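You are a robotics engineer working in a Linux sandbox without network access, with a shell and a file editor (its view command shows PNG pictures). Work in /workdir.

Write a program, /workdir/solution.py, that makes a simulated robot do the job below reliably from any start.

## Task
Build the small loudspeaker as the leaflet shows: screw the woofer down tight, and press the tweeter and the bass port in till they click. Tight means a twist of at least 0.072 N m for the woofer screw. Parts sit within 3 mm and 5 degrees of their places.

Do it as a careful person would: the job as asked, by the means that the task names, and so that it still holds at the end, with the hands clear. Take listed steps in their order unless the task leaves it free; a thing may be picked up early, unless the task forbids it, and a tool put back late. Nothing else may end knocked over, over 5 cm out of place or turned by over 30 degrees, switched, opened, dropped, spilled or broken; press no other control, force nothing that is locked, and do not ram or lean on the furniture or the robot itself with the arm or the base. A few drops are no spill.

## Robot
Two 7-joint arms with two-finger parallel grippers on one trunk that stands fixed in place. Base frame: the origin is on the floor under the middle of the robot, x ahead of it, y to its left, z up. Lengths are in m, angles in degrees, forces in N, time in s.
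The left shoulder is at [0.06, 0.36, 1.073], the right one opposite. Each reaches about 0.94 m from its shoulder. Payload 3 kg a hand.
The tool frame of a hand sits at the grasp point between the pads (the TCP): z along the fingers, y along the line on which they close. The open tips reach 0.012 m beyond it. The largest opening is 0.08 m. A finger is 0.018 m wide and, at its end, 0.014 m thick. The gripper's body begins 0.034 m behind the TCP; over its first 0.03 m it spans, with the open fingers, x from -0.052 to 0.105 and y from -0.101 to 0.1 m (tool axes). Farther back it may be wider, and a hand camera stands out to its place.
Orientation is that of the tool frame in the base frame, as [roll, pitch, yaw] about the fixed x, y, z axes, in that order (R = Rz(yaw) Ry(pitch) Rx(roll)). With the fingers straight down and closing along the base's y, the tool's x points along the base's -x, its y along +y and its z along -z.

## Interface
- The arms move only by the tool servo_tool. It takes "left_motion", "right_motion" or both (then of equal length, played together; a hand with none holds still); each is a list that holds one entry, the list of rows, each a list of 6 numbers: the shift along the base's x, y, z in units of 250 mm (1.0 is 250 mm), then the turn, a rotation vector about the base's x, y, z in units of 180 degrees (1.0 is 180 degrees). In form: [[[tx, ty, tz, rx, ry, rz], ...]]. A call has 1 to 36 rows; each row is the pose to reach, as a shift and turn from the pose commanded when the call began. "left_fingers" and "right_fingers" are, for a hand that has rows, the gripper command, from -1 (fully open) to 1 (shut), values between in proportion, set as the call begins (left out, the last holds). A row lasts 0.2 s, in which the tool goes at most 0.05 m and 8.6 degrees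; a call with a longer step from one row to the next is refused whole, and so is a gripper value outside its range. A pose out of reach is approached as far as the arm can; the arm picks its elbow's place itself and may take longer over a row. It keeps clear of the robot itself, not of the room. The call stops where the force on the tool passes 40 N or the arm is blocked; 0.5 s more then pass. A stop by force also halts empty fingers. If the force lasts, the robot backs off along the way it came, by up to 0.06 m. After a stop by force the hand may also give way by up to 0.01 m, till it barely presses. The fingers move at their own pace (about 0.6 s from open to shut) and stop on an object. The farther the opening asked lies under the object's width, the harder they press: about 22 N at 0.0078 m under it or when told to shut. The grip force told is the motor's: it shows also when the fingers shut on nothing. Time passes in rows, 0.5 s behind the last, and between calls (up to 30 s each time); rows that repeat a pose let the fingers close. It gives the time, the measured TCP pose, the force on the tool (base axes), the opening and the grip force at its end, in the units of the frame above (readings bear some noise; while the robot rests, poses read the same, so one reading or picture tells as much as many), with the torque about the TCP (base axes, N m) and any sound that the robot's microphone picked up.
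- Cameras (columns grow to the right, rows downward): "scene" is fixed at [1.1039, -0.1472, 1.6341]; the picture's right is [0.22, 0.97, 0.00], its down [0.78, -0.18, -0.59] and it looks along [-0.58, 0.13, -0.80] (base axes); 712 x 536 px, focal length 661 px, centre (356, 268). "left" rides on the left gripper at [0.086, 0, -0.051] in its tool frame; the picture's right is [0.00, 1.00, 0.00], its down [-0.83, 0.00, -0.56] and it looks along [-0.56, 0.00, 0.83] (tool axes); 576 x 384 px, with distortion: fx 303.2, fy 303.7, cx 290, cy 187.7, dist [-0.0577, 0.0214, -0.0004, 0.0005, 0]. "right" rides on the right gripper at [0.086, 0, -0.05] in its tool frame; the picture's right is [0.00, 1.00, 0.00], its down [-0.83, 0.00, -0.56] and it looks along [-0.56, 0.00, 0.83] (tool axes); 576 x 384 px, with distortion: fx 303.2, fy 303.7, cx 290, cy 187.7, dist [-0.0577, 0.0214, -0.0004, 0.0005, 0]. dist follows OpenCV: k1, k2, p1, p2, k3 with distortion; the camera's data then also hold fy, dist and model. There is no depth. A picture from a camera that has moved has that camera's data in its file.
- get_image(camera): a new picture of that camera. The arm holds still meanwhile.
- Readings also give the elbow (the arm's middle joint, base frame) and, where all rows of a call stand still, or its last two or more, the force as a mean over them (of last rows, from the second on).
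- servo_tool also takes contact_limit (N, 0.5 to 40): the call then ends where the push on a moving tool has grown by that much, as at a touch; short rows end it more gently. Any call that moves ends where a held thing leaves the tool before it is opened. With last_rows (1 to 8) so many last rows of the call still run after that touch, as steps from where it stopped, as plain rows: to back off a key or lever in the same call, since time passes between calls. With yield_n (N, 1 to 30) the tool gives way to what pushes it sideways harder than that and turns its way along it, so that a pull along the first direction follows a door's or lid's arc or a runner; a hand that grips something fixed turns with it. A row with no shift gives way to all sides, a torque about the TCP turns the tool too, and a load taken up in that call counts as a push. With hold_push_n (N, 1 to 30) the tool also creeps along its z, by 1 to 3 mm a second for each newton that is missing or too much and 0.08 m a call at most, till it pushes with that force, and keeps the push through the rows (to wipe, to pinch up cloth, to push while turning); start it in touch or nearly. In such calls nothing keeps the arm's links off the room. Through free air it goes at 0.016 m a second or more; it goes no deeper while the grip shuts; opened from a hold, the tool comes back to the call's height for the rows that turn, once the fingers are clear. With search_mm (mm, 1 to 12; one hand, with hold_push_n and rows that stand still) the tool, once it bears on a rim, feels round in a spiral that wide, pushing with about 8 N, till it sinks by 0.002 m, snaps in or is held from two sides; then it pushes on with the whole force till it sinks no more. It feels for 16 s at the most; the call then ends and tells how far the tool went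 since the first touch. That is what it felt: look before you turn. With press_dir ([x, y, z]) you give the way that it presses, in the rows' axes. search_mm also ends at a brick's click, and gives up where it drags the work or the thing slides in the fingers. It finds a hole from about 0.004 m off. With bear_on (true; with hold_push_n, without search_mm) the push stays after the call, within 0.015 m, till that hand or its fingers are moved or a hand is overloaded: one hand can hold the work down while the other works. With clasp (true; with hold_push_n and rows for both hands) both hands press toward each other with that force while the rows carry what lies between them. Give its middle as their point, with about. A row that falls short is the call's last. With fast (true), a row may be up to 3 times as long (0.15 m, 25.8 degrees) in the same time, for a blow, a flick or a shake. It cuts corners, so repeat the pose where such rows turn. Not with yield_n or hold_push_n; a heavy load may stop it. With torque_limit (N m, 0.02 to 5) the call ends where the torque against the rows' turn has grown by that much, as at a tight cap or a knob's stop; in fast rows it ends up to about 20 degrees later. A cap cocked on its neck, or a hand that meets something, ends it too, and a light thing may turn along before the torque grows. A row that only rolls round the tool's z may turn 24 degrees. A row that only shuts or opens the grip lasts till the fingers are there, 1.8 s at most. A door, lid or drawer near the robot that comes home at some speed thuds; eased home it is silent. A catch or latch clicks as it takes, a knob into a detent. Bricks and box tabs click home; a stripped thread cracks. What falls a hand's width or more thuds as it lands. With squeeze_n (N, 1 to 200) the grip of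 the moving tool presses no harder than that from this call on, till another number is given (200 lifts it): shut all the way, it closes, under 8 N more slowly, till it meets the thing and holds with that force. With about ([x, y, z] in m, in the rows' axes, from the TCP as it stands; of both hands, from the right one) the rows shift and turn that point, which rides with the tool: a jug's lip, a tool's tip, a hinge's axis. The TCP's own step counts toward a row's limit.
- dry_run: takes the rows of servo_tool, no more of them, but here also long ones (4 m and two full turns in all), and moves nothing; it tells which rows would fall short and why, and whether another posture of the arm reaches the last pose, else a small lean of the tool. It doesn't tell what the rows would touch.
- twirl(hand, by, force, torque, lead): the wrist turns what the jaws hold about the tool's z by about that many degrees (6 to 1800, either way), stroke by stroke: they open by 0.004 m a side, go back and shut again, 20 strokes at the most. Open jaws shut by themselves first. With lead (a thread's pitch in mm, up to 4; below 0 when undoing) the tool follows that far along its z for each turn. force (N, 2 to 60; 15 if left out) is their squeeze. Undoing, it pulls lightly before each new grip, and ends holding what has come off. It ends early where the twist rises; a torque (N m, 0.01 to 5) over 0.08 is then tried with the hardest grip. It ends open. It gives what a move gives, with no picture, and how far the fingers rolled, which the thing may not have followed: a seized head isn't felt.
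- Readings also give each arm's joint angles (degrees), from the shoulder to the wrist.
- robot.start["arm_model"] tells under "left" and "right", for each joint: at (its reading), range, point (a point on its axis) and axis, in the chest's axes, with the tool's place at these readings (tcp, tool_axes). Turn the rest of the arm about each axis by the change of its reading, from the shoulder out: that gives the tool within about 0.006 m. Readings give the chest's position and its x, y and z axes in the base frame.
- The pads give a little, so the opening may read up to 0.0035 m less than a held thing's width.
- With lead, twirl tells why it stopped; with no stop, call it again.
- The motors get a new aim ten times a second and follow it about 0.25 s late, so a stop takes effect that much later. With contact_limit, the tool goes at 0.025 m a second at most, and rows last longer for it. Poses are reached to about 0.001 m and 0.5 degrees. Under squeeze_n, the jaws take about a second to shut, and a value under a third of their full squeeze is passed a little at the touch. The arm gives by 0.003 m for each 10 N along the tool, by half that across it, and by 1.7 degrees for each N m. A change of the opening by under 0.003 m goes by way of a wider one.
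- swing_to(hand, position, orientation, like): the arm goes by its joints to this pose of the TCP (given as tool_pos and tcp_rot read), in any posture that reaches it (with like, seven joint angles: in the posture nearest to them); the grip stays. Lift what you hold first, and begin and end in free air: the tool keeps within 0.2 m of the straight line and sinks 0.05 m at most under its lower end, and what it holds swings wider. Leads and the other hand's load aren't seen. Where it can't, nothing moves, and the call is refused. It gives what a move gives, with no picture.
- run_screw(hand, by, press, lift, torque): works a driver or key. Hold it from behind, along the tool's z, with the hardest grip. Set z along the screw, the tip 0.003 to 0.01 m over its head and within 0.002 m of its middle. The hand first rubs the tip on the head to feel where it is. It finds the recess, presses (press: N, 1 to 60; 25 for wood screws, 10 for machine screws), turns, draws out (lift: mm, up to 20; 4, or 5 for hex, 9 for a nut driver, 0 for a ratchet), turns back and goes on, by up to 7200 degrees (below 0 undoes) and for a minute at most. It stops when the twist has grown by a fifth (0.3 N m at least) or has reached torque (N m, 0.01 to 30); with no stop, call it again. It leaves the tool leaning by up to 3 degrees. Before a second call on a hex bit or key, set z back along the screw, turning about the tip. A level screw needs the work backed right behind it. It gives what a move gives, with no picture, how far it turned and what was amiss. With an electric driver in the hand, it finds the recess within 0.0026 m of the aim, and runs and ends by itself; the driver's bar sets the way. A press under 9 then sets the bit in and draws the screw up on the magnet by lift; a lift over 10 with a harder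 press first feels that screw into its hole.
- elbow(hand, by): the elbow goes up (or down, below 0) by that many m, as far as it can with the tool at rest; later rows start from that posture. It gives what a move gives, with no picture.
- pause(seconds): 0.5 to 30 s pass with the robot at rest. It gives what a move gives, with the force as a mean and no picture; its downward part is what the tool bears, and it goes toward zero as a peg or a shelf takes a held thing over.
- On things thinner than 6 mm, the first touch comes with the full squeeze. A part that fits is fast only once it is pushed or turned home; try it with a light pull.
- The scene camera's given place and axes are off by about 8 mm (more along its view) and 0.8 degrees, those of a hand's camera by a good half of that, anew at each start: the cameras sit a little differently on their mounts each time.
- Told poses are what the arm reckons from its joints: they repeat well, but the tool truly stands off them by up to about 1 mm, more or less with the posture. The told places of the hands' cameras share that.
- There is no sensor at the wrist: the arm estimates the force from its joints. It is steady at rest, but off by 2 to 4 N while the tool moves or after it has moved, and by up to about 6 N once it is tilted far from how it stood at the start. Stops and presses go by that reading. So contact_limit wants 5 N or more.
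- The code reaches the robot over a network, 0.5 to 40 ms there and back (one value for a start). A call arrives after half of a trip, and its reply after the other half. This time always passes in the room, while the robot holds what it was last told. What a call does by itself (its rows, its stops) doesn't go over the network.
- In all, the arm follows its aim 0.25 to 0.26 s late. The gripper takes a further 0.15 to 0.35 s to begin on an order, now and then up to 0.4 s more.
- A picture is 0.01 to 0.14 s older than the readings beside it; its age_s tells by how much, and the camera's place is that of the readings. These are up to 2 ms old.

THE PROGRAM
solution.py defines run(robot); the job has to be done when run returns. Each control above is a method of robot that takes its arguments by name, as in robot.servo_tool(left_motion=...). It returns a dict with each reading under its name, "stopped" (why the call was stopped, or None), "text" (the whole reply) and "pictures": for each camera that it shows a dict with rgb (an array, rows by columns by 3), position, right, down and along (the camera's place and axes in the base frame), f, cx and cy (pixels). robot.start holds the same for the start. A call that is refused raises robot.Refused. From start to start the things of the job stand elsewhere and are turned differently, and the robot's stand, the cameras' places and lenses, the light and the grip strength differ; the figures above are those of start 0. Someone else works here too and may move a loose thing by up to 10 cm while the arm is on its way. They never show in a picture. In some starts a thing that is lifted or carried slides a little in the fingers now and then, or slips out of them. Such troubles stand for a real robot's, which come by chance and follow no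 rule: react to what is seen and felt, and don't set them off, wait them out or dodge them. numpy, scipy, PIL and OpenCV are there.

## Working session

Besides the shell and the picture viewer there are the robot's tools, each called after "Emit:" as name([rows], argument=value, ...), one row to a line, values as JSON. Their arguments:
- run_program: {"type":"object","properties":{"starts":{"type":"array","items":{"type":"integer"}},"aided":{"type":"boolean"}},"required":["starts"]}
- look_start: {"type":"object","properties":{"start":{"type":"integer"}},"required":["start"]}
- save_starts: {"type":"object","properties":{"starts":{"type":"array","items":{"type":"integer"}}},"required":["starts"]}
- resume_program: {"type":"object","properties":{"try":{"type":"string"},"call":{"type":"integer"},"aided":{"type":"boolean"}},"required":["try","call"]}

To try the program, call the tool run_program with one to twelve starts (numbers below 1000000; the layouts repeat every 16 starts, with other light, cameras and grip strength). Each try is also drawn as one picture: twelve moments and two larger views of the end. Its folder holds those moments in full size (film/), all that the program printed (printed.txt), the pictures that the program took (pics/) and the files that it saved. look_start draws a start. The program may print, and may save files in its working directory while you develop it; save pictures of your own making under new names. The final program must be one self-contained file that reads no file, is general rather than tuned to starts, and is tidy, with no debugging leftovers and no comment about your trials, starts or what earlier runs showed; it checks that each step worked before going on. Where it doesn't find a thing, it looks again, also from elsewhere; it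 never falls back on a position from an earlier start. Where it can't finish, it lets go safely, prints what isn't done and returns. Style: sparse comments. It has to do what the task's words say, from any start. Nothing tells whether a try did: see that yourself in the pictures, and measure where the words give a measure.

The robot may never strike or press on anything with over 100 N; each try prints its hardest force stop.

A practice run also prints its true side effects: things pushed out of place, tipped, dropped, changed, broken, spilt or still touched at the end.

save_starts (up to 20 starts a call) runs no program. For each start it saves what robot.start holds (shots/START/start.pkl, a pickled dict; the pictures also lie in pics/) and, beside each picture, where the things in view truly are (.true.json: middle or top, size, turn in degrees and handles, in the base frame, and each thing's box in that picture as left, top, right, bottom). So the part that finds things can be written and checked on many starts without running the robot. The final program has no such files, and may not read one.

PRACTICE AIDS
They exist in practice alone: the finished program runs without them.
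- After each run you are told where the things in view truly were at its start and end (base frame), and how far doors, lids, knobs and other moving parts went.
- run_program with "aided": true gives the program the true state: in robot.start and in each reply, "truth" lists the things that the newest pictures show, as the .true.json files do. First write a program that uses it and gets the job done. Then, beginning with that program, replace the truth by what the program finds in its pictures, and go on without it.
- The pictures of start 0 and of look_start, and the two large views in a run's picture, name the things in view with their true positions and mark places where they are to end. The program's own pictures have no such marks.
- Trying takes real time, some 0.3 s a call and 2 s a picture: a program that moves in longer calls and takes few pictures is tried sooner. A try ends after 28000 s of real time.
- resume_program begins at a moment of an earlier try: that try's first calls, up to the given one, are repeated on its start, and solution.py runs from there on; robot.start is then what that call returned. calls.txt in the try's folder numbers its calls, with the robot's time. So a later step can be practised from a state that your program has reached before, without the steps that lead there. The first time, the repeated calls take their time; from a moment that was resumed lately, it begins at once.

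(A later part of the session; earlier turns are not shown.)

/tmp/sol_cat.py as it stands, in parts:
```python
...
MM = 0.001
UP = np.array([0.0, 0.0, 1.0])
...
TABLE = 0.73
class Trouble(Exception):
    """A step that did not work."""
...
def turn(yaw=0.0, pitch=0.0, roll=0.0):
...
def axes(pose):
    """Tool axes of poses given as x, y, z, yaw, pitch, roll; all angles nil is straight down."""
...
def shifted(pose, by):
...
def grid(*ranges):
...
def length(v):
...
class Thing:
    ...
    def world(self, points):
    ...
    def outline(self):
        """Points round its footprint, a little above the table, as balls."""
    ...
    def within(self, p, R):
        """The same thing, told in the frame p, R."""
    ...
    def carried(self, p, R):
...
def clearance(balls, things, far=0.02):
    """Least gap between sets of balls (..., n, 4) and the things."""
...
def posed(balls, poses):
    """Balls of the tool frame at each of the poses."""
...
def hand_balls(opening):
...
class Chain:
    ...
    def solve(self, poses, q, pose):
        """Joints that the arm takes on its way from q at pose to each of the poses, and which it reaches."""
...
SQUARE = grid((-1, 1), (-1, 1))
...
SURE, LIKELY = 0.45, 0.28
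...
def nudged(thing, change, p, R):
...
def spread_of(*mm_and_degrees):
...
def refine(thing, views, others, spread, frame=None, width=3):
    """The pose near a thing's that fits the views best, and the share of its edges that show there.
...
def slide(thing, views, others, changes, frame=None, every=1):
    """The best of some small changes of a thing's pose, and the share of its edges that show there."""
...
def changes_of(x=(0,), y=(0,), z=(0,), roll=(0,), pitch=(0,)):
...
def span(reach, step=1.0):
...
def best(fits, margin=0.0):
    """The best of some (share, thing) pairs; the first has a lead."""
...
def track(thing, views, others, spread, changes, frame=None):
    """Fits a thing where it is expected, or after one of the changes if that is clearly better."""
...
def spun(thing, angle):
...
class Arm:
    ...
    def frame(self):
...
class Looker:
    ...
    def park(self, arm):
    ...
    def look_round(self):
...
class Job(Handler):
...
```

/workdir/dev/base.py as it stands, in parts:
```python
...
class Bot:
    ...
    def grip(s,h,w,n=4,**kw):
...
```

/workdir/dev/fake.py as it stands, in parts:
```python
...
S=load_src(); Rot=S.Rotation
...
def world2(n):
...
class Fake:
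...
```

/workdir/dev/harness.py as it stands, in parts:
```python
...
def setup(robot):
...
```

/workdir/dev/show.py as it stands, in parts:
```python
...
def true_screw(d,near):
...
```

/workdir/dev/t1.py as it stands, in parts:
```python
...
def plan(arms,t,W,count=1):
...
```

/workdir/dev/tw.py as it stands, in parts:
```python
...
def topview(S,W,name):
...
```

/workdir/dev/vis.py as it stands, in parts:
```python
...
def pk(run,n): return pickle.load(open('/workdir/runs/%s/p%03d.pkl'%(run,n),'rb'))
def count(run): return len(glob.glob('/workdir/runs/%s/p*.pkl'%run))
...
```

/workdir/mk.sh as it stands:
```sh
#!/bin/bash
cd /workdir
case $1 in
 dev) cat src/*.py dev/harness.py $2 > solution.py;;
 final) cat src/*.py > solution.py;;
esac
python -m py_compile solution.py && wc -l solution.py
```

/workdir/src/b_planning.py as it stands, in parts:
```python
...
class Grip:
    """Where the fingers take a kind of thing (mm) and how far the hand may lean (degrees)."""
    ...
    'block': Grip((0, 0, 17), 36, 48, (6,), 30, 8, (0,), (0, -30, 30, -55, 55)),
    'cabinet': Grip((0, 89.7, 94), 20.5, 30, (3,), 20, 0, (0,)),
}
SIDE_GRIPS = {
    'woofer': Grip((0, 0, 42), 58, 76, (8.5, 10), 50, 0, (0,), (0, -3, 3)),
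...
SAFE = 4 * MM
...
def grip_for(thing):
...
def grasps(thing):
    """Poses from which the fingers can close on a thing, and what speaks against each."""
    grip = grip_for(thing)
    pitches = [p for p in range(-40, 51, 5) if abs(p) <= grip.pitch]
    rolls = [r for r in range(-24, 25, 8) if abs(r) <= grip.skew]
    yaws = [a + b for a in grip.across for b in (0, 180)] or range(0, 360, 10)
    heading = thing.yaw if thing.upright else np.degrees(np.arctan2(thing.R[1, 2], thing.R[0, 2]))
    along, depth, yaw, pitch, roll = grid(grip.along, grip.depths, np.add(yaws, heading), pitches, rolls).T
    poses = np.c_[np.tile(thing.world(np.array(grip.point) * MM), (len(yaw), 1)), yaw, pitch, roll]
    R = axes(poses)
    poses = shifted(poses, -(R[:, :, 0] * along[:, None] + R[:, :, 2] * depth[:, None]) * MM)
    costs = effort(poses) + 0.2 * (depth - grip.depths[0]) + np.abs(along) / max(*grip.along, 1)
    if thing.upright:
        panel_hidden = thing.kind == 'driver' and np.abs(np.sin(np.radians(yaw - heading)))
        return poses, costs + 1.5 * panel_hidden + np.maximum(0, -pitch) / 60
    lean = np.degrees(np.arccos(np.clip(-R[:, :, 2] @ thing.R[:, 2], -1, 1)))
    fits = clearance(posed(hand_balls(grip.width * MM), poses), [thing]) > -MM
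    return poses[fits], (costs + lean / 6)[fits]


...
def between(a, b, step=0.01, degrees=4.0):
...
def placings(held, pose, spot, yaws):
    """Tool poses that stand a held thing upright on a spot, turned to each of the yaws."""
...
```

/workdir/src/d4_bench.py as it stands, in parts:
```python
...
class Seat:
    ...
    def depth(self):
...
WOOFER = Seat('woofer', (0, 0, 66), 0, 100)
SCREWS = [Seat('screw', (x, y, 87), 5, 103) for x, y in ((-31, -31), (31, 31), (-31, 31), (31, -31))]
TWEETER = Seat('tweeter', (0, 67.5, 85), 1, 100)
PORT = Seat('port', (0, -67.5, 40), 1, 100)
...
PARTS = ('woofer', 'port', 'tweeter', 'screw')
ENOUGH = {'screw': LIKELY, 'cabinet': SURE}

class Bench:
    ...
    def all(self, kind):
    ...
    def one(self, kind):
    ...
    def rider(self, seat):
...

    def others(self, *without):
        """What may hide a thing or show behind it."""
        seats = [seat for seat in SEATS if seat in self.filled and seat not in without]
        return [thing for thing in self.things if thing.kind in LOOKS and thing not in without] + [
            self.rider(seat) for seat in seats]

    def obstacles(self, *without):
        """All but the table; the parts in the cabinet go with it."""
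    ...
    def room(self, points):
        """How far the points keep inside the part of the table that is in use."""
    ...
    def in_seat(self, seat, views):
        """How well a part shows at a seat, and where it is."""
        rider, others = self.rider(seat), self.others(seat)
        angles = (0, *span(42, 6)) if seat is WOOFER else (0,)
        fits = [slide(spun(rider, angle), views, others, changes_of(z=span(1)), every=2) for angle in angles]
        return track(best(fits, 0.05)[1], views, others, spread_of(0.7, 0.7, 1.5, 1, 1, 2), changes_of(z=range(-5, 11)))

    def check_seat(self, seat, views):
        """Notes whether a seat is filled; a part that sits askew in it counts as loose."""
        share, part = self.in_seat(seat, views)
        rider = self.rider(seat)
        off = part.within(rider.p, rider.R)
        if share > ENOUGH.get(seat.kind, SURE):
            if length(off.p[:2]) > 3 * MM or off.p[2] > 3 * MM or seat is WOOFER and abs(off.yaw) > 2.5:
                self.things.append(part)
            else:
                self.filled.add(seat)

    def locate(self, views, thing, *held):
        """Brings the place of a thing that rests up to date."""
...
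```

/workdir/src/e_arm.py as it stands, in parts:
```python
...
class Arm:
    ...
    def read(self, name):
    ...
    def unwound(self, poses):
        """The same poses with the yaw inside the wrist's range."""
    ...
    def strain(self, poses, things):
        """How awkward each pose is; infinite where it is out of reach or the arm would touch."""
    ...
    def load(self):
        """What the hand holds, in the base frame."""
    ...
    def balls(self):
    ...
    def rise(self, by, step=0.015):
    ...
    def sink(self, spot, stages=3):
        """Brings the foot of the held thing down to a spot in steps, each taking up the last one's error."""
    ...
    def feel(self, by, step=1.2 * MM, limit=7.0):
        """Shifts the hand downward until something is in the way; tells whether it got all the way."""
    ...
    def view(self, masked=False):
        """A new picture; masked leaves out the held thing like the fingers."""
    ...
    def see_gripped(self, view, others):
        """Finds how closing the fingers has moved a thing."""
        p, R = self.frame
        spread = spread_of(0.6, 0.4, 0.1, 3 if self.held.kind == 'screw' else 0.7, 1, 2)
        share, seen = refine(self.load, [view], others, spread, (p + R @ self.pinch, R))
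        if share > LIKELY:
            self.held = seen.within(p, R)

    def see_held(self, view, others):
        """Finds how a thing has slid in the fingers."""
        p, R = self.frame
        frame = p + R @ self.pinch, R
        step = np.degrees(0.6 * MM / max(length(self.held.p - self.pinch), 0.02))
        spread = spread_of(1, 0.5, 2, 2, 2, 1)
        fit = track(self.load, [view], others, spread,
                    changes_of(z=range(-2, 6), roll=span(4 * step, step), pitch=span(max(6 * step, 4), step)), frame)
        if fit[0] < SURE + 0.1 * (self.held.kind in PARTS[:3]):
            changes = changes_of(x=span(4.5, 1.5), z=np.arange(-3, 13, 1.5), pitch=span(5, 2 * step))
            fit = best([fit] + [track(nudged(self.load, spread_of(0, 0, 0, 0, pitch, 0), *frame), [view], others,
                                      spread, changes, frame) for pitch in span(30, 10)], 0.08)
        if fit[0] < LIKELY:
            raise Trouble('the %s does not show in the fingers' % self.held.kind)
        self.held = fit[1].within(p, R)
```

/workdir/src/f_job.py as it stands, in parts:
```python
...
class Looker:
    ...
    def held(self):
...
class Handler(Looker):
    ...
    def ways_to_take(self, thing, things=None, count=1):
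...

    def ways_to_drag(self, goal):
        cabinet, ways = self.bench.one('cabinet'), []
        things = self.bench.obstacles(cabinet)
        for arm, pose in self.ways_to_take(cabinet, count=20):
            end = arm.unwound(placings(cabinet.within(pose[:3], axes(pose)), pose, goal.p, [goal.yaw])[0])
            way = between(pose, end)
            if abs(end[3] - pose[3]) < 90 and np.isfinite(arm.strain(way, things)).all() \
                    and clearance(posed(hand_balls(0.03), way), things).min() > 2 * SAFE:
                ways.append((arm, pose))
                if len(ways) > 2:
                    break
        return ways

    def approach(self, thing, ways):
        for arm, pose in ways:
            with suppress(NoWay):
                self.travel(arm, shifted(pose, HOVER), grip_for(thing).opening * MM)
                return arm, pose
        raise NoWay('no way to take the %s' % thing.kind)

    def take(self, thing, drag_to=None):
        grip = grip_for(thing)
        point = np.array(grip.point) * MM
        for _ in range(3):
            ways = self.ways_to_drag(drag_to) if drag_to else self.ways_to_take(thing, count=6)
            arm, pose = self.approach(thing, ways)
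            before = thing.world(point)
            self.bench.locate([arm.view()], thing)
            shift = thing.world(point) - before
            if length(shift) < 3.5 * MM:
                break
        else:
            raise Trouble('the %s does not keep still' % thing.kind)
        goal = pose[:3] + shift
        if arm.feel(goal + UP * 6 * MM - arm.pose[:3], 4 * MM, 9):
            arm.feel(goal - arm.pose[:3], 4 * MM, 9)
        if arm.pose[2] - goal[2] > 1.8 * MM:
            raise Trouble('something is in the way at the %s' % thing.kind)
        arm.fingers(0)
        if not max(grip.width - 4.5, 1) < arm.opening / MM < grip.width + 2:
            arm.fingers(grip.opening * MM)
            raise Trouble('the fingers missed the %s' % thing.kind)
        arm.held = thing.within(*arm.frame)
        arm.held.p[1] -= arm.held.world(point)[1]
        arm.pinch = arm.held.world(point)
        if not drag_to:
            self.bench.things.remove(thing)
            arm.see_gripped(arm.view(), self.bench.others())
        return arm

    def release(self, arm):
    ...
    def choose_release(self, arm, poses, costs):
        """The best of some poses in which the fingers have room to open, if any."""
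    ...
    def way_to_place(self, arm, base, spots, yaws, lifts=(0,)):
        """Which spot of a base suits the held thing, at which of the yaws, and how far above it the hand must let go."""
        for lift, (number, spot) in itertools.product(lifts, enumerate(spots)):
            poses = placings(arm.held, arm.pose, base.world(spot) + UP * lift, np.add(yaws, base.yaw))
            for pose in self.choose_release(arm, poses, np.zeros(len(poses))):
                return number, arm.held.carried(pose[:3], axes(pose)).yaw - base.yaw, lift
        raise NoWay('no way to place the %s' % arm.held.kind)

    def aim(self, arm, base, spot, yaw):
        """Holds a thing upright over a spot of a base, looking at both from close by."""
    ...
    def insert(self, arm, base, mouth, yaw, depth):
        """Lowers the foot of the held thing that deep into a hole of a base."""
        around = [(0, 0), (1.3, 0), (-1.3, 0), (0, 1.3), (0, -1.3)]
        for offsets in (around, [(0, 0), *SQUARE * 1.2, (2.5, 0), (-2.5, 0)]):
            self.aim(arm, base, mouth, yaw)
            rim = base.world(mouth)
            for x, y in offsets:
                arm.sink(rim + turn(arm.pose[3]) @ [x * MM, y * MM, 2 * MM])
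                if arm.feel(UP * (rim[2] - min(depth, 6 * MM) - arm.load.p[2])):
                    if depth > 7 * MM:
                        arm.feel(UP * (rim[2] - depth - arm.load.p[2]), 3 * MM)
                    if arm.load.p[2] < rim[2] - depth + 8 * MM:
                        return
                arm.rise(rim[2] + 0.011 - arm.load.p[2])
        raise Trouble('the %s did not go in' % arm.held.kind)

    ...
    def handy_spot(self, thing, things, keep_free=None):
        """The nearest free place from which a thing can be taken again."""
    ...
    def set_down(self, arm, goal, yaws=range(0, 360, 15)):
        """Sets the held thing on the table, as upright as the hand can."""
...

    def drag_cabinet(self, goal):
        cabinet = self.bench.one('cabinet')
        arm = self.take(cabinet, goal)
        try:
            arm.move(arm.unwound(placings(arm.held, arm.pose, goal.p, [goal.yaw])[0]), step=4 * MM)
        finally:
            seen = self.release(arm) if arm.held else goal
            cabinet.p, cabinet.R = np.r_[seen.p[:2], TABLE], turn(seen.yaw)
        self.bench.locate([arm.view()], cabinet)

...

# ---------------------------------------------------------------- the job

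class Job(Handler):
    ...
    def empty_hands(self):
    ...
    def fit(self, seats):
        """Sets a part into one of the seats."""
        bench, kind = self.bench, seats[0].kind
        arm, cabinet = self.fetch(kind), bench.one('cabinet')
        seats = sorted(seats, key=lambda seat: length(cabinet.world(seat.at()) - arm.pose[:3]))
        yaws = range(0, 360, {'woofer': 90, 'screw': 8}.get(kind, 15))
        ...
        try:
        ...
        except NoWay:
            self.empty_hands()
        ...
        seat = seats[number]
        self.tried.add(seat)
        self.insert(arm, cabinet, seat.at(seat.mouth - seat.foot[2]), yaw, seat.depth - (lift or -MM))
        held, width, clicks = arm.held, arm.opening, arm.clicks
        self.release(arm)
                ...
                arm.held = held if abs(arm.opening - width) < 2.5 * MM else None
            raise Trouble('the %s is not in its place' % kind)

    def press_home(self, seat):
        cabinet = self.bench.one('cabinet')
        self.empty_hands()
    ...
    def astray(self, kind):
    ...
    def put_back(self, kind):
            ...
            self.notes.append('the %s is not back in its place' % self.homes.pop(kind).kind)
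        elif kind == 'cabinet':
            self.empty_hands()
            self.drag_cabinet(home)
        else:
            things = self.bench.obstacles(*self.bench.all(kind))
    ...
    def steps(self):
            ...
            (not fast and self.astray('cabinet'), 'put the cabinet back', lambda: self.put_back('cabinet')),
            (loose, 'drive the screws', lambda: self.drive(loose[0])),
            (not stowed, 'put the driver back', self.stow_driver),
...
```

View /tmp/show.png

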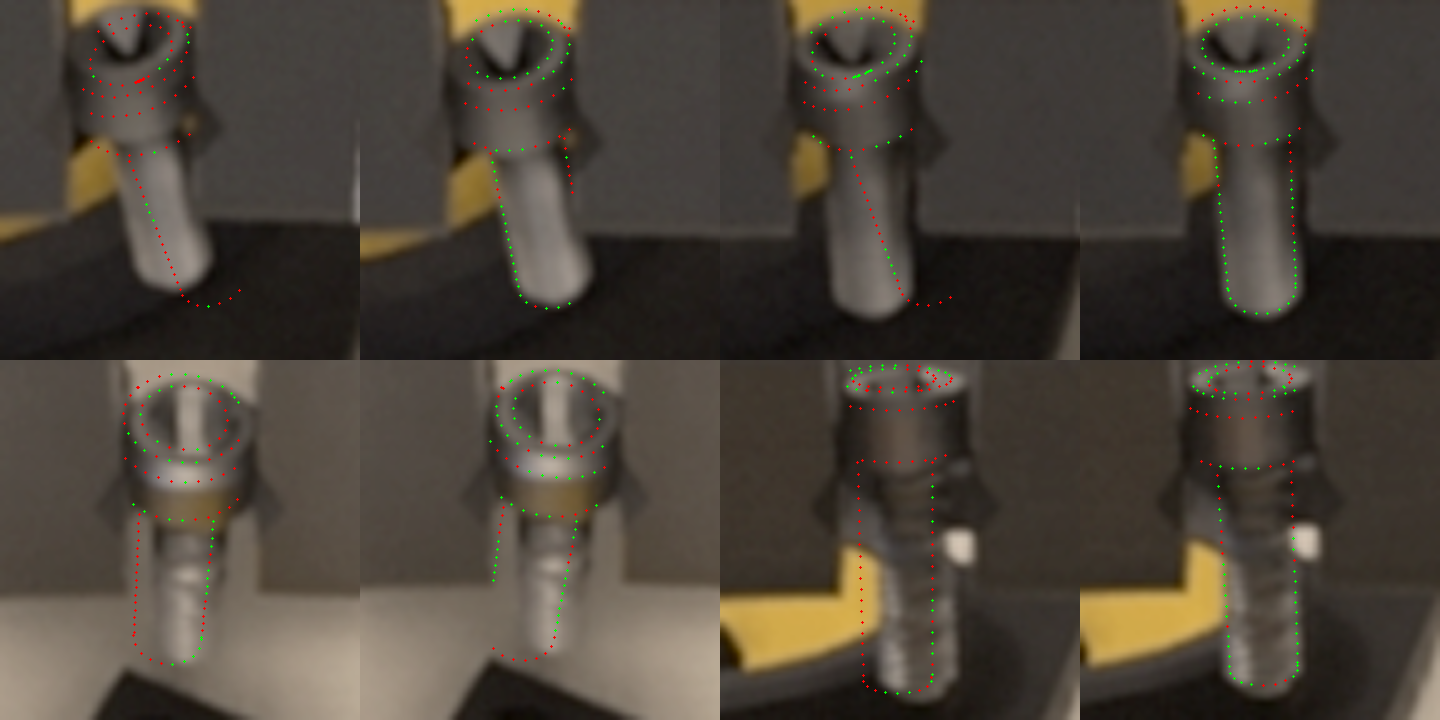

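```bash
cd /workdir && awk '/^201 /{f=1} f{print} /^216 /{exit}' runs/036_start1/log.txt | cut -c1-150; cd dev; python - <<'EOF'
from show import *
for n in range(38,46):
    d=pk('036_start1',n); print(n,d['tag'],true_screw(d,np.array([.524,-.043,.83])))
EOF
```

```text
201 t291.2 r feel<insert<fit [0.5225, -0.0427, 0.8564] [170.7, -2.5, -162.0] w0.0078 F[-0.6, -0.5, 1.9] q[14, 23, 19, 125, 5, 34, 10] ['touch']
202 t291.9 r rise<insert<fit [0.5222, -0.0428, 0.8661] [170.7, -2.6, -162.0] w0.0078 F[-2.1, 0.0, -0.1] q[14, 21, 19, 125, 5, 35, 10] 
203 t292.9 r sink<insert<fit [0.5253, -0.0439, 0.8634] [170.6, -2.5, -162.0] w0.0078 F[-1.0, 0.7, 0.9] q[14, 22, 19, 125, 5, 35, 9] 
204 t293.6 r sink<insert<fit [0.5252, -0.0439, 0.8613] [170.7, -2.5, -162.0] w0.0078 F[-0.9, 2.7, 1.4] q[14, 22, 19, 125, 5, 35, 9] 
205 t294.3 r sink<insert<fit [0.525, -0.0447, 0.8571] [170.6, -2.5, -162.0] w0.0078 F[-1.2, 2.3, 0.5] q[14, 23, 18, 125, 5, 34, 9] 
206 t296.3 r feel<insert<fit [0.5253, -0.0451, 0.8501] [170.7, -2.5, -162.0] w0.0078 F[-0.2, 0.3, 2.9] q[14, 24, 18, 125, 4, 33, 9] 
207 t298.4 r fingers<release<fit [0.5255, -0.045, 0.8499] [170.7, -2.5, -162.0] w0.019 F[-1.7, -0.4, 0.9] q[14, 24, 18, 125, 4, 33, 9] 
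208 t299.8 r rise<release<fit [0.525, -0.045, 0.8795] [170.7, -2.5, -162.0] w0.019 F[-2.7, 0.3, -2.1] q[13, 20, 19, 125, 6, 37, 9] 
209 pic 39 right fit
   # locate 0.72 cabinet err [ 0.3  0.3 -0. ] yaw -0.0 tilt 0.0/0
   # in_seat 0.30 screw err [ 0.2 -0.3  1.1] yaw 1.0 tilt 0.8/15 off [ 0.9 -1.5  1.1] 0.0
210 t302.8 r move<park<travel<approach<take<fetch<drive [0.4799, -0.3797, 1.2001] [179.9, 0.1, -180.0] w0.019 F[-0.8, 2.0, 0.9] q[-5, -25, 2, 126, 1, 
211 t306.0 l move<travel<approach<take<fetch<drive [0.7224, 0.1273, 0.9603] [-179.9, 0.1, 170.4] w0.0639 F[0.9, 0.4, 2.0] q[12, 33, 9, 88, -6, 59, 13]
212 pic 40 left take<fetch<drive
   # locate 0.62 driver err [-0.7 -1.  -0. ] yaw -1.1 tilt 0.0/0
213 t308.0 l feel<take<fetch<drive [0.7212, 0.126, 0.9356] [-179.9, 0.1, 170.4] w0.0639 F[1.4, -0.7, 3.2] q[12, 35, 9, 89, -6, 57, 13] 
214 t309.0 l feel<take<fetch<drive [0.7214, 0.1255, 0.9304] [-179.9, 0.1, 170.4] w0.0639 F[1.4, -0.9, 3.8] q[12, 35, 9, 89, -6, 56, 13] 
215 t310.9 l fingers<take<fetch<drive [0.7214, 0.1256, 0.9305] [-179.9, 0.1, 170.4] w0.0422 F[0.9, -0.3, 3.2] q[12, 35, 9, 89, -6, 56, 13] 
216 t312.4 l fingers<take<fetch<drive [0.7214, 0.1256, 0.9305] [-179.9, 0.1, 170.4] w0.0422 F[1.3, -0.2, 3.3] q[12, 35, 9, 89, -6, 56, 13] 
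38 aim<insert<fit {'name': 'woofer screw', 'centre': [0.525, -0.041, 0.856], 'size': [0.009, 0.009, 0.02], 'yaw': 165.0, 'tilt': 6, 'foot_top_z': [0.846, 0.867]}
39 fit {'name': 'woofer screw', 'centre': [0.525, -0.044, 0.832], 'size': [0.009, 0.009, 0.02], 'yaw': 179.0, 'tilt': 15, 'foot_top_z': [0.82, 0.843]}
40 take<fetch<drive {'name': 'woofer screw', 'centre': [0.525, -0.044, 0.832], 'size': [0.009, 0.009, 0.02], 'yaw': 179.0, 'tilt': 15, 'foot_top_z': [0.82, 0.843]}
41 take<fetch<drive {'name': 'woofer screw', 'centre': [0.525, -0.044, 0.832], 'size': [0.009, 0.009, 0.02], 'yaw': 179.0, 'tilt': 15, 'foot_top_z': [0.82, 0.843]}
42 aim<drive {'name': 'woofer screw', 'centre': [0.525, -0.044, 0.832], 'size': [0.009, 0.009, 0.02], 'yaw': 179.0, 'tilt': 15, 'foot_top_z': [0.82, 0.843]}
43 aim<drive {'name': 'woofer screw', 'centre': [0.524, -0.043, 0.827], 'size': [0.009, 0.009, 0.02], 'yaw': 53.0, 'tilt': 0, 'foot_top_z': [0.817, 0.837]}
44 aim<drive {'name': 'woofer screw', 'centre': [0.524, -0.043, 0.827], 'size': [0.009, 0.009, 0.02], 'yaw': 53.0, 'tilt': 0, 'foot_top_z': [0.817, 0.837]}
45 aim<drive {'name': 'woofer screw', 'centre': [0.524, -0.043, 0.827], 'size': [0.009, 0.009, 0.02], 'yaw': 53.0, 'tilt': 0, 'foot_top_z': [0.817, 0.837]}
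```

```bash
cd /workdir && python - <<'EOF'
import re
def sub(path, old, new, count=1):
    s=open(path).read(); assert s.count(old)>=1, (path, old); open(path,'w').write(s.replace(old,new) if count==0 else s.replace(old,new,count))
# --- grips: the stand can be dragged
sub('src/b_planning.py',"""    'cabinet': Grip((0, 89.7, 94), 20.5, 30, (3,), 20, 0, (0,)),
""","""    'cabinet': Grip((0, 89.7, 94), 20.5, 30, (3,), 20, 0, (0,)),
    'stand': Grip((0, 0, 62), 70, 80, (0,), 50, 0, (0,), (-43, 43)),
""")
sub('src/b_planning.py',"""    poses = shifted(poses, -(R[:, :, 0] * along[:, None] + R[:, :, 2] * depth[:, None]) * MM)
""","""    aside = axes(poses * [1, 1, 1, 1, 0, 0])[:, :, 0] if grip.across and thing.upright else R[:, :, 0]
    poses = shifted(poses, -(aside * along[:, None] + R[:, :, 2] * depth[:, None]) * MM)
""")
sub('src/d4_bench.py',"""    def others(self, *without):""","""    def cargo(self, thing):
        return [driver for driver in self.all('driver') if thing.kind == 'stand' and driver.upright]

    def slid(self, thing, goal):
        \"\"\"A thing and its cargo as they stand once it is at a goal.\"\"\"
        return [each.within(thing.p, thing.R).carried(goal.p, goal.R) for each in (thing, *self.cargo(thing))]

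    def others(self, *without):""")
sub('src/d4_bench.py',"""        angles = (0, *span(42, 6)) if seat is WOOFER else (0,)
        fits = [slide(spun(rider, angle), views, others, changes_of(z=span(1)), every=2) for angle in angles]
        return track(best(fits, 0.05)[1], views, others, spread_of(0.7, 0.7, 1.5, 1, 1, 2), changes_of(z=range(-5, 11)))
""","""        turns = [(0, 0, 0)]
        if seat is WOOFER:
            turns += [(0, 0, yaw) for yaw in span(42, 6)]
        elif seat in SCREWS and seat not in self.fast:
            turns += [turn(way) @ [12, 0, 0] for way in range(0, 360, 45)]
        starts = [nudged(rider, spread_of(0, 0, 0, *by), rider.world(UP * seat.depth), np.eye(3)) for by in turns]
        start = best([slide(start, views, others, changes_of(z=span(1))) for start in starts], 0.05)[1]
        return track(start, views, others, spread_of(0.7, 0.7, 1.5, 1, 1, 2), changes_of(z=range(-5, 11)))
""")
sub('src/d4_bench.py',"""            if length(off.p[:2]) > 3 * MM or off.p[2] > 3 * MM or seat is WOOFER and abs(off.yaw) > 2.5:
""","""            beside = length(off.world(UP * seat.depth)[:2]) > 3 * MM
            if beside or off.p[2] > 3 * MM or seat is WOOFER and abs(off.yaw) > 2.5:
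""")
sub('src/e_arm.py',"""        spread = spread_of(0.6, 0.4, 0.1, 3 if self.held.kind == 'screw' else 0.7, 1, 2)
        share, seen = refine(self.load, [view], others, spread, (p + R @ self.pinch, R))
""","""        share, seen = refine(self.load, [view], others, spread_of(0.6, 0.4, 0.1, 0.7, 1, 2), (p + R @ self.pinch, R))
""")
sub('src/e_arm.py',"""        fit = track(self.load, [view], others, spread,
                    changes_of(z=range(-2, 6), roll=span(4 * step, step), pitch=span(max(6 * step, 4), step)), frame)
        if fit[0] < SURE + 0.1 * (self.held.kind in PARTS[:3]):
""","""        if self.held.kind == 'screw':
            fit = best([refine(nudged(self.load, spread_of(0, 0, 0, roll, 0, 0), *frame), [view], others,
                               spread_of(0.4, 0.4, 1, 2, 0.8, 1), frame) for roll in (0, *span(15, 3))], 0.02)
        else:
            fit = track(self.load, [view], others, spread, changes_of(
                z=range(-2, 6), roll=span(4 * step, step), pitch=span(max(6 * step, 4), step)), frame)
        if fit[0] < {'screw': 0.35, 'driver': SURE}.get(self.held.kind, 0.55):
""")
F='src/f_job.py'
s=open(F).read()
a=s.index("    def ways_to_drag(self, goal):"); b=s.index("    def approach(self")
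s=s[:a]+'''    def ways_to_drag(self, thing, goal):
        things, ways = self.bench.obstacles(thing, *self.bench.cargo(thing)), []
        hand = hand_balls(grip_for(thing).opening * MM)
        for arm, pose in self.ways_to_take(thing, count=20):
            end = arm.unwound(placings(thing.within(pose[:3], axes(pose)), pose, goal.p, [goal.yaw])[0])
            way = between(pose, end)
            if abs(end[3] - pose[3]) < 90 and np.isfinite(arm.strain(way, things)).all() \\
                    and clearance(posed(hand, way), things).min() > 2 * SAFE:
                ways.append((arm, pose))
                if len(ways) > 2:
                    break
        return ways

'''+s[b:]
s=s.replace("self.ways_to_drag(drag_to) if","self.ways_to_drag(thing, drag_to) if")
s=s.replace("""            self.bench.things.remove(thing)
            arm.see_gripped(arm.view(), self.bench.others())
""","""            self.bench.things.remove(thing)
            if thing.kind != 'screw':
                arm.see_gripped(arm.view(), self.bench.others())
""")
s=s.replace("""            for pose in self.choose_release(arm, poses, np.zeros(len(poses))):
""","""            # A screw shows best with the dark woofer behind it.
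            inward = -axes(poses)[:, :, 0] @ base.R[:, :2] @ spot[:2] / 0.03 * (arm.held.kind == 'screw')
            for pose in self.choose_release(arm, poses, 1.5 + inward):
""")
a=s.index("        around = [(0, 0), (1.3, 0)"); b=s.index("        raise Trouble('the %s did not go in'")
s=s[:a]+'''        for x, y in ((0, 0), (1.3, 0), (-1.3, 0), (0, 0), (0, 1.3), (0, -1.3), (2.5, 0), (-2.5, 0), *SQUARE * 1.3):
            self.aim(arm, base, mouth, yaw)
            rim = base.world(mouth)
            arm.sink(rim + turn(arm.pose[3]) @ [x * MM, y * MM, 2 * MM])
            if arm.feel(UP * (rim[2] - min(depth, 6 * MM) - arm.load.p[2])):
                if depth > 7 * MM:
                    arm.feel(UP * (rim[2] - depth - arm.load.p[2]), 3 * MM)
                if arm.load.p[2] < rim[2] - depth + 8 * MM:
                    return
            arm.rise(rim[2] + 0.014 - arm.load.p[2])
'''+s[b:]
a=s.index("    def drag_cabinet(self, goal):"); b=s.index("# ---------------------------------------------------------------- the job")
s=s[:a]+'''    def drag(self, thing, goal):
        arm = self.take(thing, goal)
        try:
            arm.move(arm.unwound(placings(arm.held, arm.pose, goal.p, [goal.yaw])[0]), step=4 * MM)
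        finally:
            seen = self.release(arm) if arm.held else goal
            seen = Thing(thing.kind, np.r_[seen.p[:2], TABLE], turn(seen.yaw))
            for each, moved in zip((thing, *self.bench.cargo(thing)), self.bench.slid(thing, seen)):
                each.p, each.R = moved.p, moved.R
        self.bench.locate([arm.view()], thing)

    def reaches(self, target, fixed):
        """Balls of hand and arm in the ways to take a thing that only the fixed things leave, and their costs."""
        poses, costs = grasps(target)
        hands = posed(hand_balls(grip_for(target).opening * MM)[::4], poses)
        usable = np.flatnonzero((clearance(hands, fixed) > SAFE + 3 * MM) & (clearance(hands, [self.bench.table]) > MM))
        usable = usable[::len(usable) // 600 + 1]
        bodies, totals = [np.zeros((0, hands.shape[1] + 9, 4))], [np.zeros(0)]
        for arm in self.arms if len(usable) else ():
            own = arm.unwound(poses[usable])
            total = costs[usable] + arm.strain(own, fixed)
            body = np.hstack([hands[usable], arm.chain.balls(arm.chain.solve(own, arm.joints, arm.pose)[0])])
            bodies.append(body[np.isfinite(total)])
            totals.append(total[np.isfinite(total)])
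        return np.vstack(bodies), np.concatenate(totals)

    def room_plans(self, target, base, loose):
        """Ways to get at a thing: their cost, where a heavy base goes, what else must go and what must stay free."""
        bench = self.bench
        fixed = bench.obstacles(base, target, *loose, *bench.cargo(base))
        bodies, costs = self.reaches(target, fixed)
        if not len(costs):
            return
        in_way = np.array([clearance(bodies, [thing]) < SAFE + 3 * MM for thing in loose], bool).reshape(-1, len(costs))
        reach = range(-90, 91, 15)
        for move in grid(reach, reach, (0, -12, 12, -24, 24)):
            steps = [Thing(base.kind, base.p + [x * MM, y * MM, 0], turn(angle) @ base.R)
                     for x, y, angle in np.outer(np.linspace(0.2, 1, 6), move)]
            swept = np.vstack([step.outline() for step in steps])
            hit, cost = in_way, np.where(in_way.any(0), costs, np.inf)
            if move.any():
                if clearance(swept, fixed + [target]) < 0.01 or bench.room(steps[-1].outline()[::4]) < 0.003:
                    continue
                hit = in_way | np.array([clearance(swept, [thing]) < 0.012 for thing in loose], bool)[:, None]
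                cost = costs + 2 + length(move * [1, 1, 3]) / 40
            cost = cost + np.array([3 if thing.kind == 'block' else 1.5 for thing in loose]) @ hit
            cost[clearance(bodies, bench.slid(base, steps[-1])) < SAFE + 6 * MM] = np.inf
            for i in np.argsort(cost)[:1 if move.any() else 30:3]:
                if np.isfinite(cost[i]):
                    movers = [thing for thing, gone in zip(loose, hit[:, i]) if gone]
                    yield cost[i], base, steps[-1] if move.any() else base, movers, np.vstack([bodies[i], swept])

    def make_room(self, target):
        """Moves what keeps the hands from a thing; tells whether there was a way to."""
        bench = self.bench
        loose = [thing for thing in bench.things if thing.kind in ('port', 'tweeter', 'block')
                 and thing is not target and thing.upright and self.ways_to_take(thing)]
        plans = [sorted(self.room_plans(target, base, loose), key=lambda plan: plan[0])[:25]
                 for base in bench.things if base.kind in HEAVY and target not in bench.cargo(base)]
        for _, base, place, movers, keep_free in sorted(sum(plans, []), key=lambda plan: plan[0]):
            things, goals = bench.obstacles(base, *movers, *bench.cargo(base)) + bench.slid(base, place), []
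            for thing in movers:
                goals.append(self.handy_spot(thing, things + bench.slid(base, base), keep_free))
                if goals[-1] is None:
                    break
                things.append(goals[-1])
            else:
                if self.ways_to_take(target, things) and (movers if place is base else self.ways_to_drag(base, place)):
                    for thing, goal in zip(movers, goals):
                        self.homes.setdefault(thing.kind, replace(thing))
                        self.set_down(self.take(thing), goal, (0, 180) if thing.kind == 'block' else range(0, 360, 15))
                    if place is not base:
                        self.homes.setdefault(base.kind, replace(base))
                        self.drag(base, place)
                    return True
        return False


'''+s[b:]
s=s.replace("""        elif kind == 'cabinet':
            self.empty_hands()
            self.drag_cabinet(home)
""","""        elif kind in HEAVY:
            self.empty_hands()
            self.drag(self.bench.one(kind), home)
""")
s=s.replace("""            (loose, 'drive the screws',""","""            (self.astray('stand'), "put the driver's stand back", lambda: self.put_back('stand')),
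            (loose, 'drive the screws',""")
s=s.replace("""        self.tried.add(seat)
        self.insert(""","""        self.tried.add(seat)
        clicks = arm.clicks
        self.insert(""")
s=s.replace("held, width, clicks = arm.held, arm.opening, arm.clicks","held, width = arm.held, arm.opening")
s=s.replace("""            raise Trouble('the %s is not in its place' % kind)
""","""            raise Trouble('the %s is not in its place' % kind)
        if seat in (TWEETER, PORT) and arm.clicks > clicks:
            bench.fast.add(seat)
""")
open(F,'w').write(s)
sub('src/d4_bench.py',"ENOUGH =","HEAVY = ('cabinet', 'stand')\nENOUGH =")
EOF
cd dev && timeout 500 python fake.py 5 0 2
```

```text
== 5 r:woofer [-44, 0, 0] r:woofer [-44, 0, 0] l:screw [88, 25, 0] l:screw [88, 25, 0] l:port [-25, 5, 0] l:port [-25, 5, 0] l:screw [-168, 40, 0] l:screw [-168, 40, 0] l:cabinet [1, 0, 0] l:cabinet [1, 0, 0] r:screw [88, -10, 0] r:screw [88, -10, 0] TROUBLE no room to take the screw ['<lambda>', 'fit', 'fetch']
TROUBLE no room to take the screw ['<lambda>', 'fit', 'fetch']
TROUBLE no room to take the screw ['<lambda>', 'fit', 'fetch']
Not done: put the screws in; put the cabinet back; drive the screws; check the screws; set the tweeter in; press the tweeter home; set the bass port in; press the bass port home.
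   calls 132 time 108 {}
== 0 l:woofer [-6, 0, 0] l:woofer [-6, 0, 0] r:screw [86, -5, -8] r:screw [86, -5, -8] r:screw [-76, 35, 0] r:screw [-76, 35, 0] r:screw [180, 45, 0] r:screw [180, 45, 0] l:cabinet [0, 0, 0] l:cabinet [0, 0, 0] r:screw [161, -10, 8] r:screw [161, -10, 8] l:cabinet [0, 0, 0] l:cabinet [0, 0, 0] l:driver [26, 0, 0] l:driver [26, 0, 0] r:tweeter [-22, -5, 0] r:tweeter [-22, -5, 0] l:port [-2, 5, 0] l:port [-2, 5, 0] The loudspeaker is built.
   calls 195 time 17 {}
== 2 r:woofer [-35, 0, 0] r:woofer [-35, 0, 0] r:screw [-9, -15, 0] r:screw [-9, -15, 0] r:screw [125, 35, 0] r:screw [125, 35, 0] r:screw [-81, 40, 0] r:screw [-81, 40, 0] l:cabinet [0, 0, 0] l:cabinet [0, 0, 0] r:screw [216, 5, -16] r:screw [216, 5, -16] l:cabinet [12, 0, 0] l:cabinet [12, 0, 0] l:driver [-7, 0, 0] l:driver [-7, 0, 0] l:tweeter [-47, 10, 0] l:tweeter [-47, 10, 0] r:port [-4, 0, 0] r:port [-4, 0, 0] The loudspeaker is built.
   calls 195 time 17 {}
```

```bash
cd /workdir/dev && cat > f5b.py <<'EOF'
import fake; from fake import *; import cv2
fake.N=N=5; fake.W=W=world2(N); r=Fake(N); j=r.job=S.Job(r)
j.look_round(); j.mapped=True; b=j.bench
for a in j.arms: j.park(a)
cv2.imwrite('/tmp/o.png',topview(S,b.things,'5'))
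t=max(b.all('screw'),key=lambda t:t.p[0]); st=b.one('stand')
print('ways stand',[(a.side,p.round(3)) for a,p in j.ways_to_take(st,count=4)])
P,c=S.grasps(st); H=S.posed(S.hand_balls(.08),P)
for o in b.obstacles(st): print(o.kind,(S.clearance(H,[o])>.004).sum(),end='; ')
g=S.clearance(H,b.obstacles(st)); print(); print(P[g>.002].round(3),g[g>.002]); print([a.strain(a.unwound(P[g>.002]),b.obstacles(st)) for a in j.arms] if (g>.002).any() else 0)
pl=sorted(j.room_plans(t,st,[]),key=lambda p:p[0]); print(len(pl),[(round(p[0],1),((p[2].p-st.p)*1000).round(),round(p[2].yaw-st.yaw)) for p in pl[:8]])
EOF
python f5b.py
```

```text
ways stand []
cabinet 46; woofer 76; screw 76; screw 76; screw 76; screw 76; tweeter 76; port 76; leaflet 76; driver 4; hand driver 76; block 76; rack 74; wall 76; 
[[  0.731   0.175   0.792 164.    -40.      0.   ]
 [  0.731   0.175   0.792 164.    -35.      0.   ]
 [  0.731   0.175   0.792 164.    -30.      0.   ]] [0.01132031 0.00961606 0.00358051]
[array([inf, inf, inf]), array([inf, inf, inf])]
77 [(np.float64(4.8), array([ 0., 60.,  0.]), 0), (np.float64(4.9), array([-15.,  60.,   0.]), 0), (np.float64(4.9), array([15., 60.,  0.]), 0), (np.float64(4.9), array([-15.,  45.,   0.]), 12), (np.float64(5.0), array([30., 60.,  0.]), 0), (np.float64(5.0), array([-30.,  75.,   0.]), 24), (np.float64(5.1), array([ 0., 60.,  0.]), -12), (np.float64(5.1), array([ 0., 60.,  0.]), 12)]
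```

View /tmp/o.png

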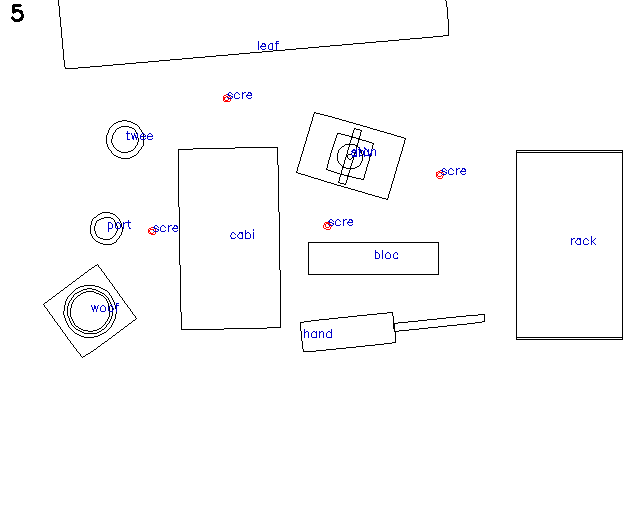

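```bash
cd /workdir && cat > /tmp/tow.py <<'EOF'

def show(job,tag):
    job.robot.get_image(camera='scene')
    print(tag,[(x['name'][-12:],x['centre'],x['yaw'],x.get('tilt')) for x in REC.truth if x['name'] in('yellow screwdriver block','electric cross screwdriver')])
def run(robot):
    job=setup(robot); job.look_round()
    d=job.bench.one('driver'); arm=job.take(d); print(arm.side,arm.pose); show(job,'taken')
    R=arm.frame[1]; y=R[:,1]*np.sign(R[1,1]); x=R[:,0]*np.sign(R[0,0])
    for way,n in ((y,3),(-x,1),(x,1),(-y,3)):
        for i in range(n):
            arm.move(shifted(arm.pose,way*0.02),step=3*MM); show(job,'%s F%s w%s'%((arm.pose[:3]*1000).round(),arm.read('wrist_force'),arm.opening))
    job.release(arm); show(job,'released'); job.park(arm)
EOF
./mk.sh dev /tmp/tow.py
```

```text
1891 solution.py
```

Emit:
run_program(starts=[5], aided=true)

```text
start 5: the program ran to its end; ended at 135 s after 71 calls; force stops 0; side effects: none; picture: runs/037_start5/film.png
truly, at the start (base frame, m): loudspeaker cabinet middle [0.555, 0.095, 0.78], turned 1.0 degrees; woofer middle [0.4, 0.014, 0.753], turned 36.0 degrees; woofer screw middle [0.789, 0.166, 0.74], turned 147.0 degrees; woofer screw middle [0.469, 0.103, 0.74], turned -138.0 degrees; woofer screw middle [0.664, 0.109, 0.74], turned 28.0 degrees; woofer screw middle [0.552, 0.251, 0.74], turned -162.0 degrees; tweeter middle [0.439, 0.205, 0.742], turned -2.0 degrees; bass port middle [0.418, 0.106, 0.762], turned -75.0 degrees; loudspeaker leaflet middle [0.577, 0.401, 0.863], turned 5.0 degrees; electric cross screwdriver middle [0.689, 0.186, 0.889], turned -16.0 degrees; way bar (green end pushed in: it drives in; red: o middle [0.688, 0.182, 0.838], slid to 0.005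 (shut -0.005, open 0.005); cross screwdriver middle [0.737, -0.004, 0.745], turned 6.0 degrees; electric cross screwdriver shaft middle [0.689, 0.187, 0.785], turned to -0.0 degrees (shut 0.0, open 360.0); yellow screwdriver block middle [0.69, 0.187, 0.765], turned -16.0 degrees; driver valve middle [0.899, 0.008, 0.786], turned -115.0 degrees; woofer screw block middle [0.715, 0.073, 0.742], turned 0.0 degrees
truly, at the end (base frame, m): loudspeaker cabinet middle [0.555, 0.095, 0.78], turned 1.0 degrees; woofer middle [0.4, 0.014, 0.753], turned 36.0 degrees; woofer screw middle [0.789, 0.166, 0.74], turned 147.0 degrees; woofer screw middle [0.664, 0.109, 0.74], turned 28.0 degrees; woofer screw middle [0.552, 0.251, 0.74], turned -162.0 degrees; tweeter middle [0.439, 0.205, 0.742], turned -2.0 degrees; bass port middle [0.418, 0.106, 0.762], turned -75.0 degrees
truly, parts that move: way bar (green end pushed in: it drives in; red: o slides from -5 (shut) to 5 (open) mm: 5 at the start, 5 to 5 on the way, 5 at the end; electric cross screwdriver shaft turns from 0 (shut) to 360 (open) degrees: -0 at the start, -0 to -0 on the way, -0 at the end
left [  0.7   0.2   0.9 -16.    0.1   0.2]
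taken [(' screwdriver', [0.689, 0.185, 0.889], -16.0, 1), ('driver block', [0.69, 0.187, 0.765], -16.0, 0)]
[696. 202. 931.] F[-2.4 -2.4  1.7] w0.0418 [(' screwdriver', [0.694, 0.203, 0.889], -16.0, 0), ('driver block', [0.694, 0.202, 0.765], -16.0, 0)]
[702. 222. 931.] F[-1.  -3.1  0.9] w0.0418 [(' screwdriver', [0.699, 0.222, 0.889], -16.0, 0), ('driver block', [0.699, 0.222, 0.765], -17.0, 0)]
[707. 240. 931.] F[-2.  -2.6  0.8] w0.0418 [(' screwdriver', [0.705, 0.241, 0.889], -16.0, 0), ('driver block', [0.704, 0.24, 0.765], -17.0, 0)]
[688. 247. 931.] F[ 2.  -0.2  1.5] w0.0418 [(' screwdriver', [0.687, 0.248, 0.889], -16.0, 1), ('driver block', [0.688, 0.248, 0.765], -16.0, 0)]
[706. 242. 931.] F[-4.3  1.2  0.5] w0.0418 [(' screwdriver', [0.703, 0.243, 0.889], -16.0, 1), ('driver block', [0.701, 0.244, 0.765], -16.0, 0)]
[701. 223. 931.] F[2.  1.1 0.6] w0.0418 [(' screwdriver', [0.699, 0.224, 0.889], -16.0, 1), ('driver block', [0.699, 0.226, 0.765], -19.0, 0)]
[696. 204. 931.] F[-0.4  1.7  0.8] w0.0418 [(' screwdriver', [0.694, 0.205, 0.889], -16.0, 1), ('driver block', [0.694, 0.207, 0.765], -20.0, 0)]
[691. 184. 931.] F[-0.3  2.4  0.9] w0.0418 [(' screwdriver', [0.688, 0.185, 0.889], -16.0, 1), ('driver block', [0.688, 0.187, 0.765], -23.0, 0)]
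released [(' screwdriver', [0.69, 0.185, 0.889], -16.0, 1), ('driver block', [0.688, 0.187, 0.765], -23.0, 0)]
```

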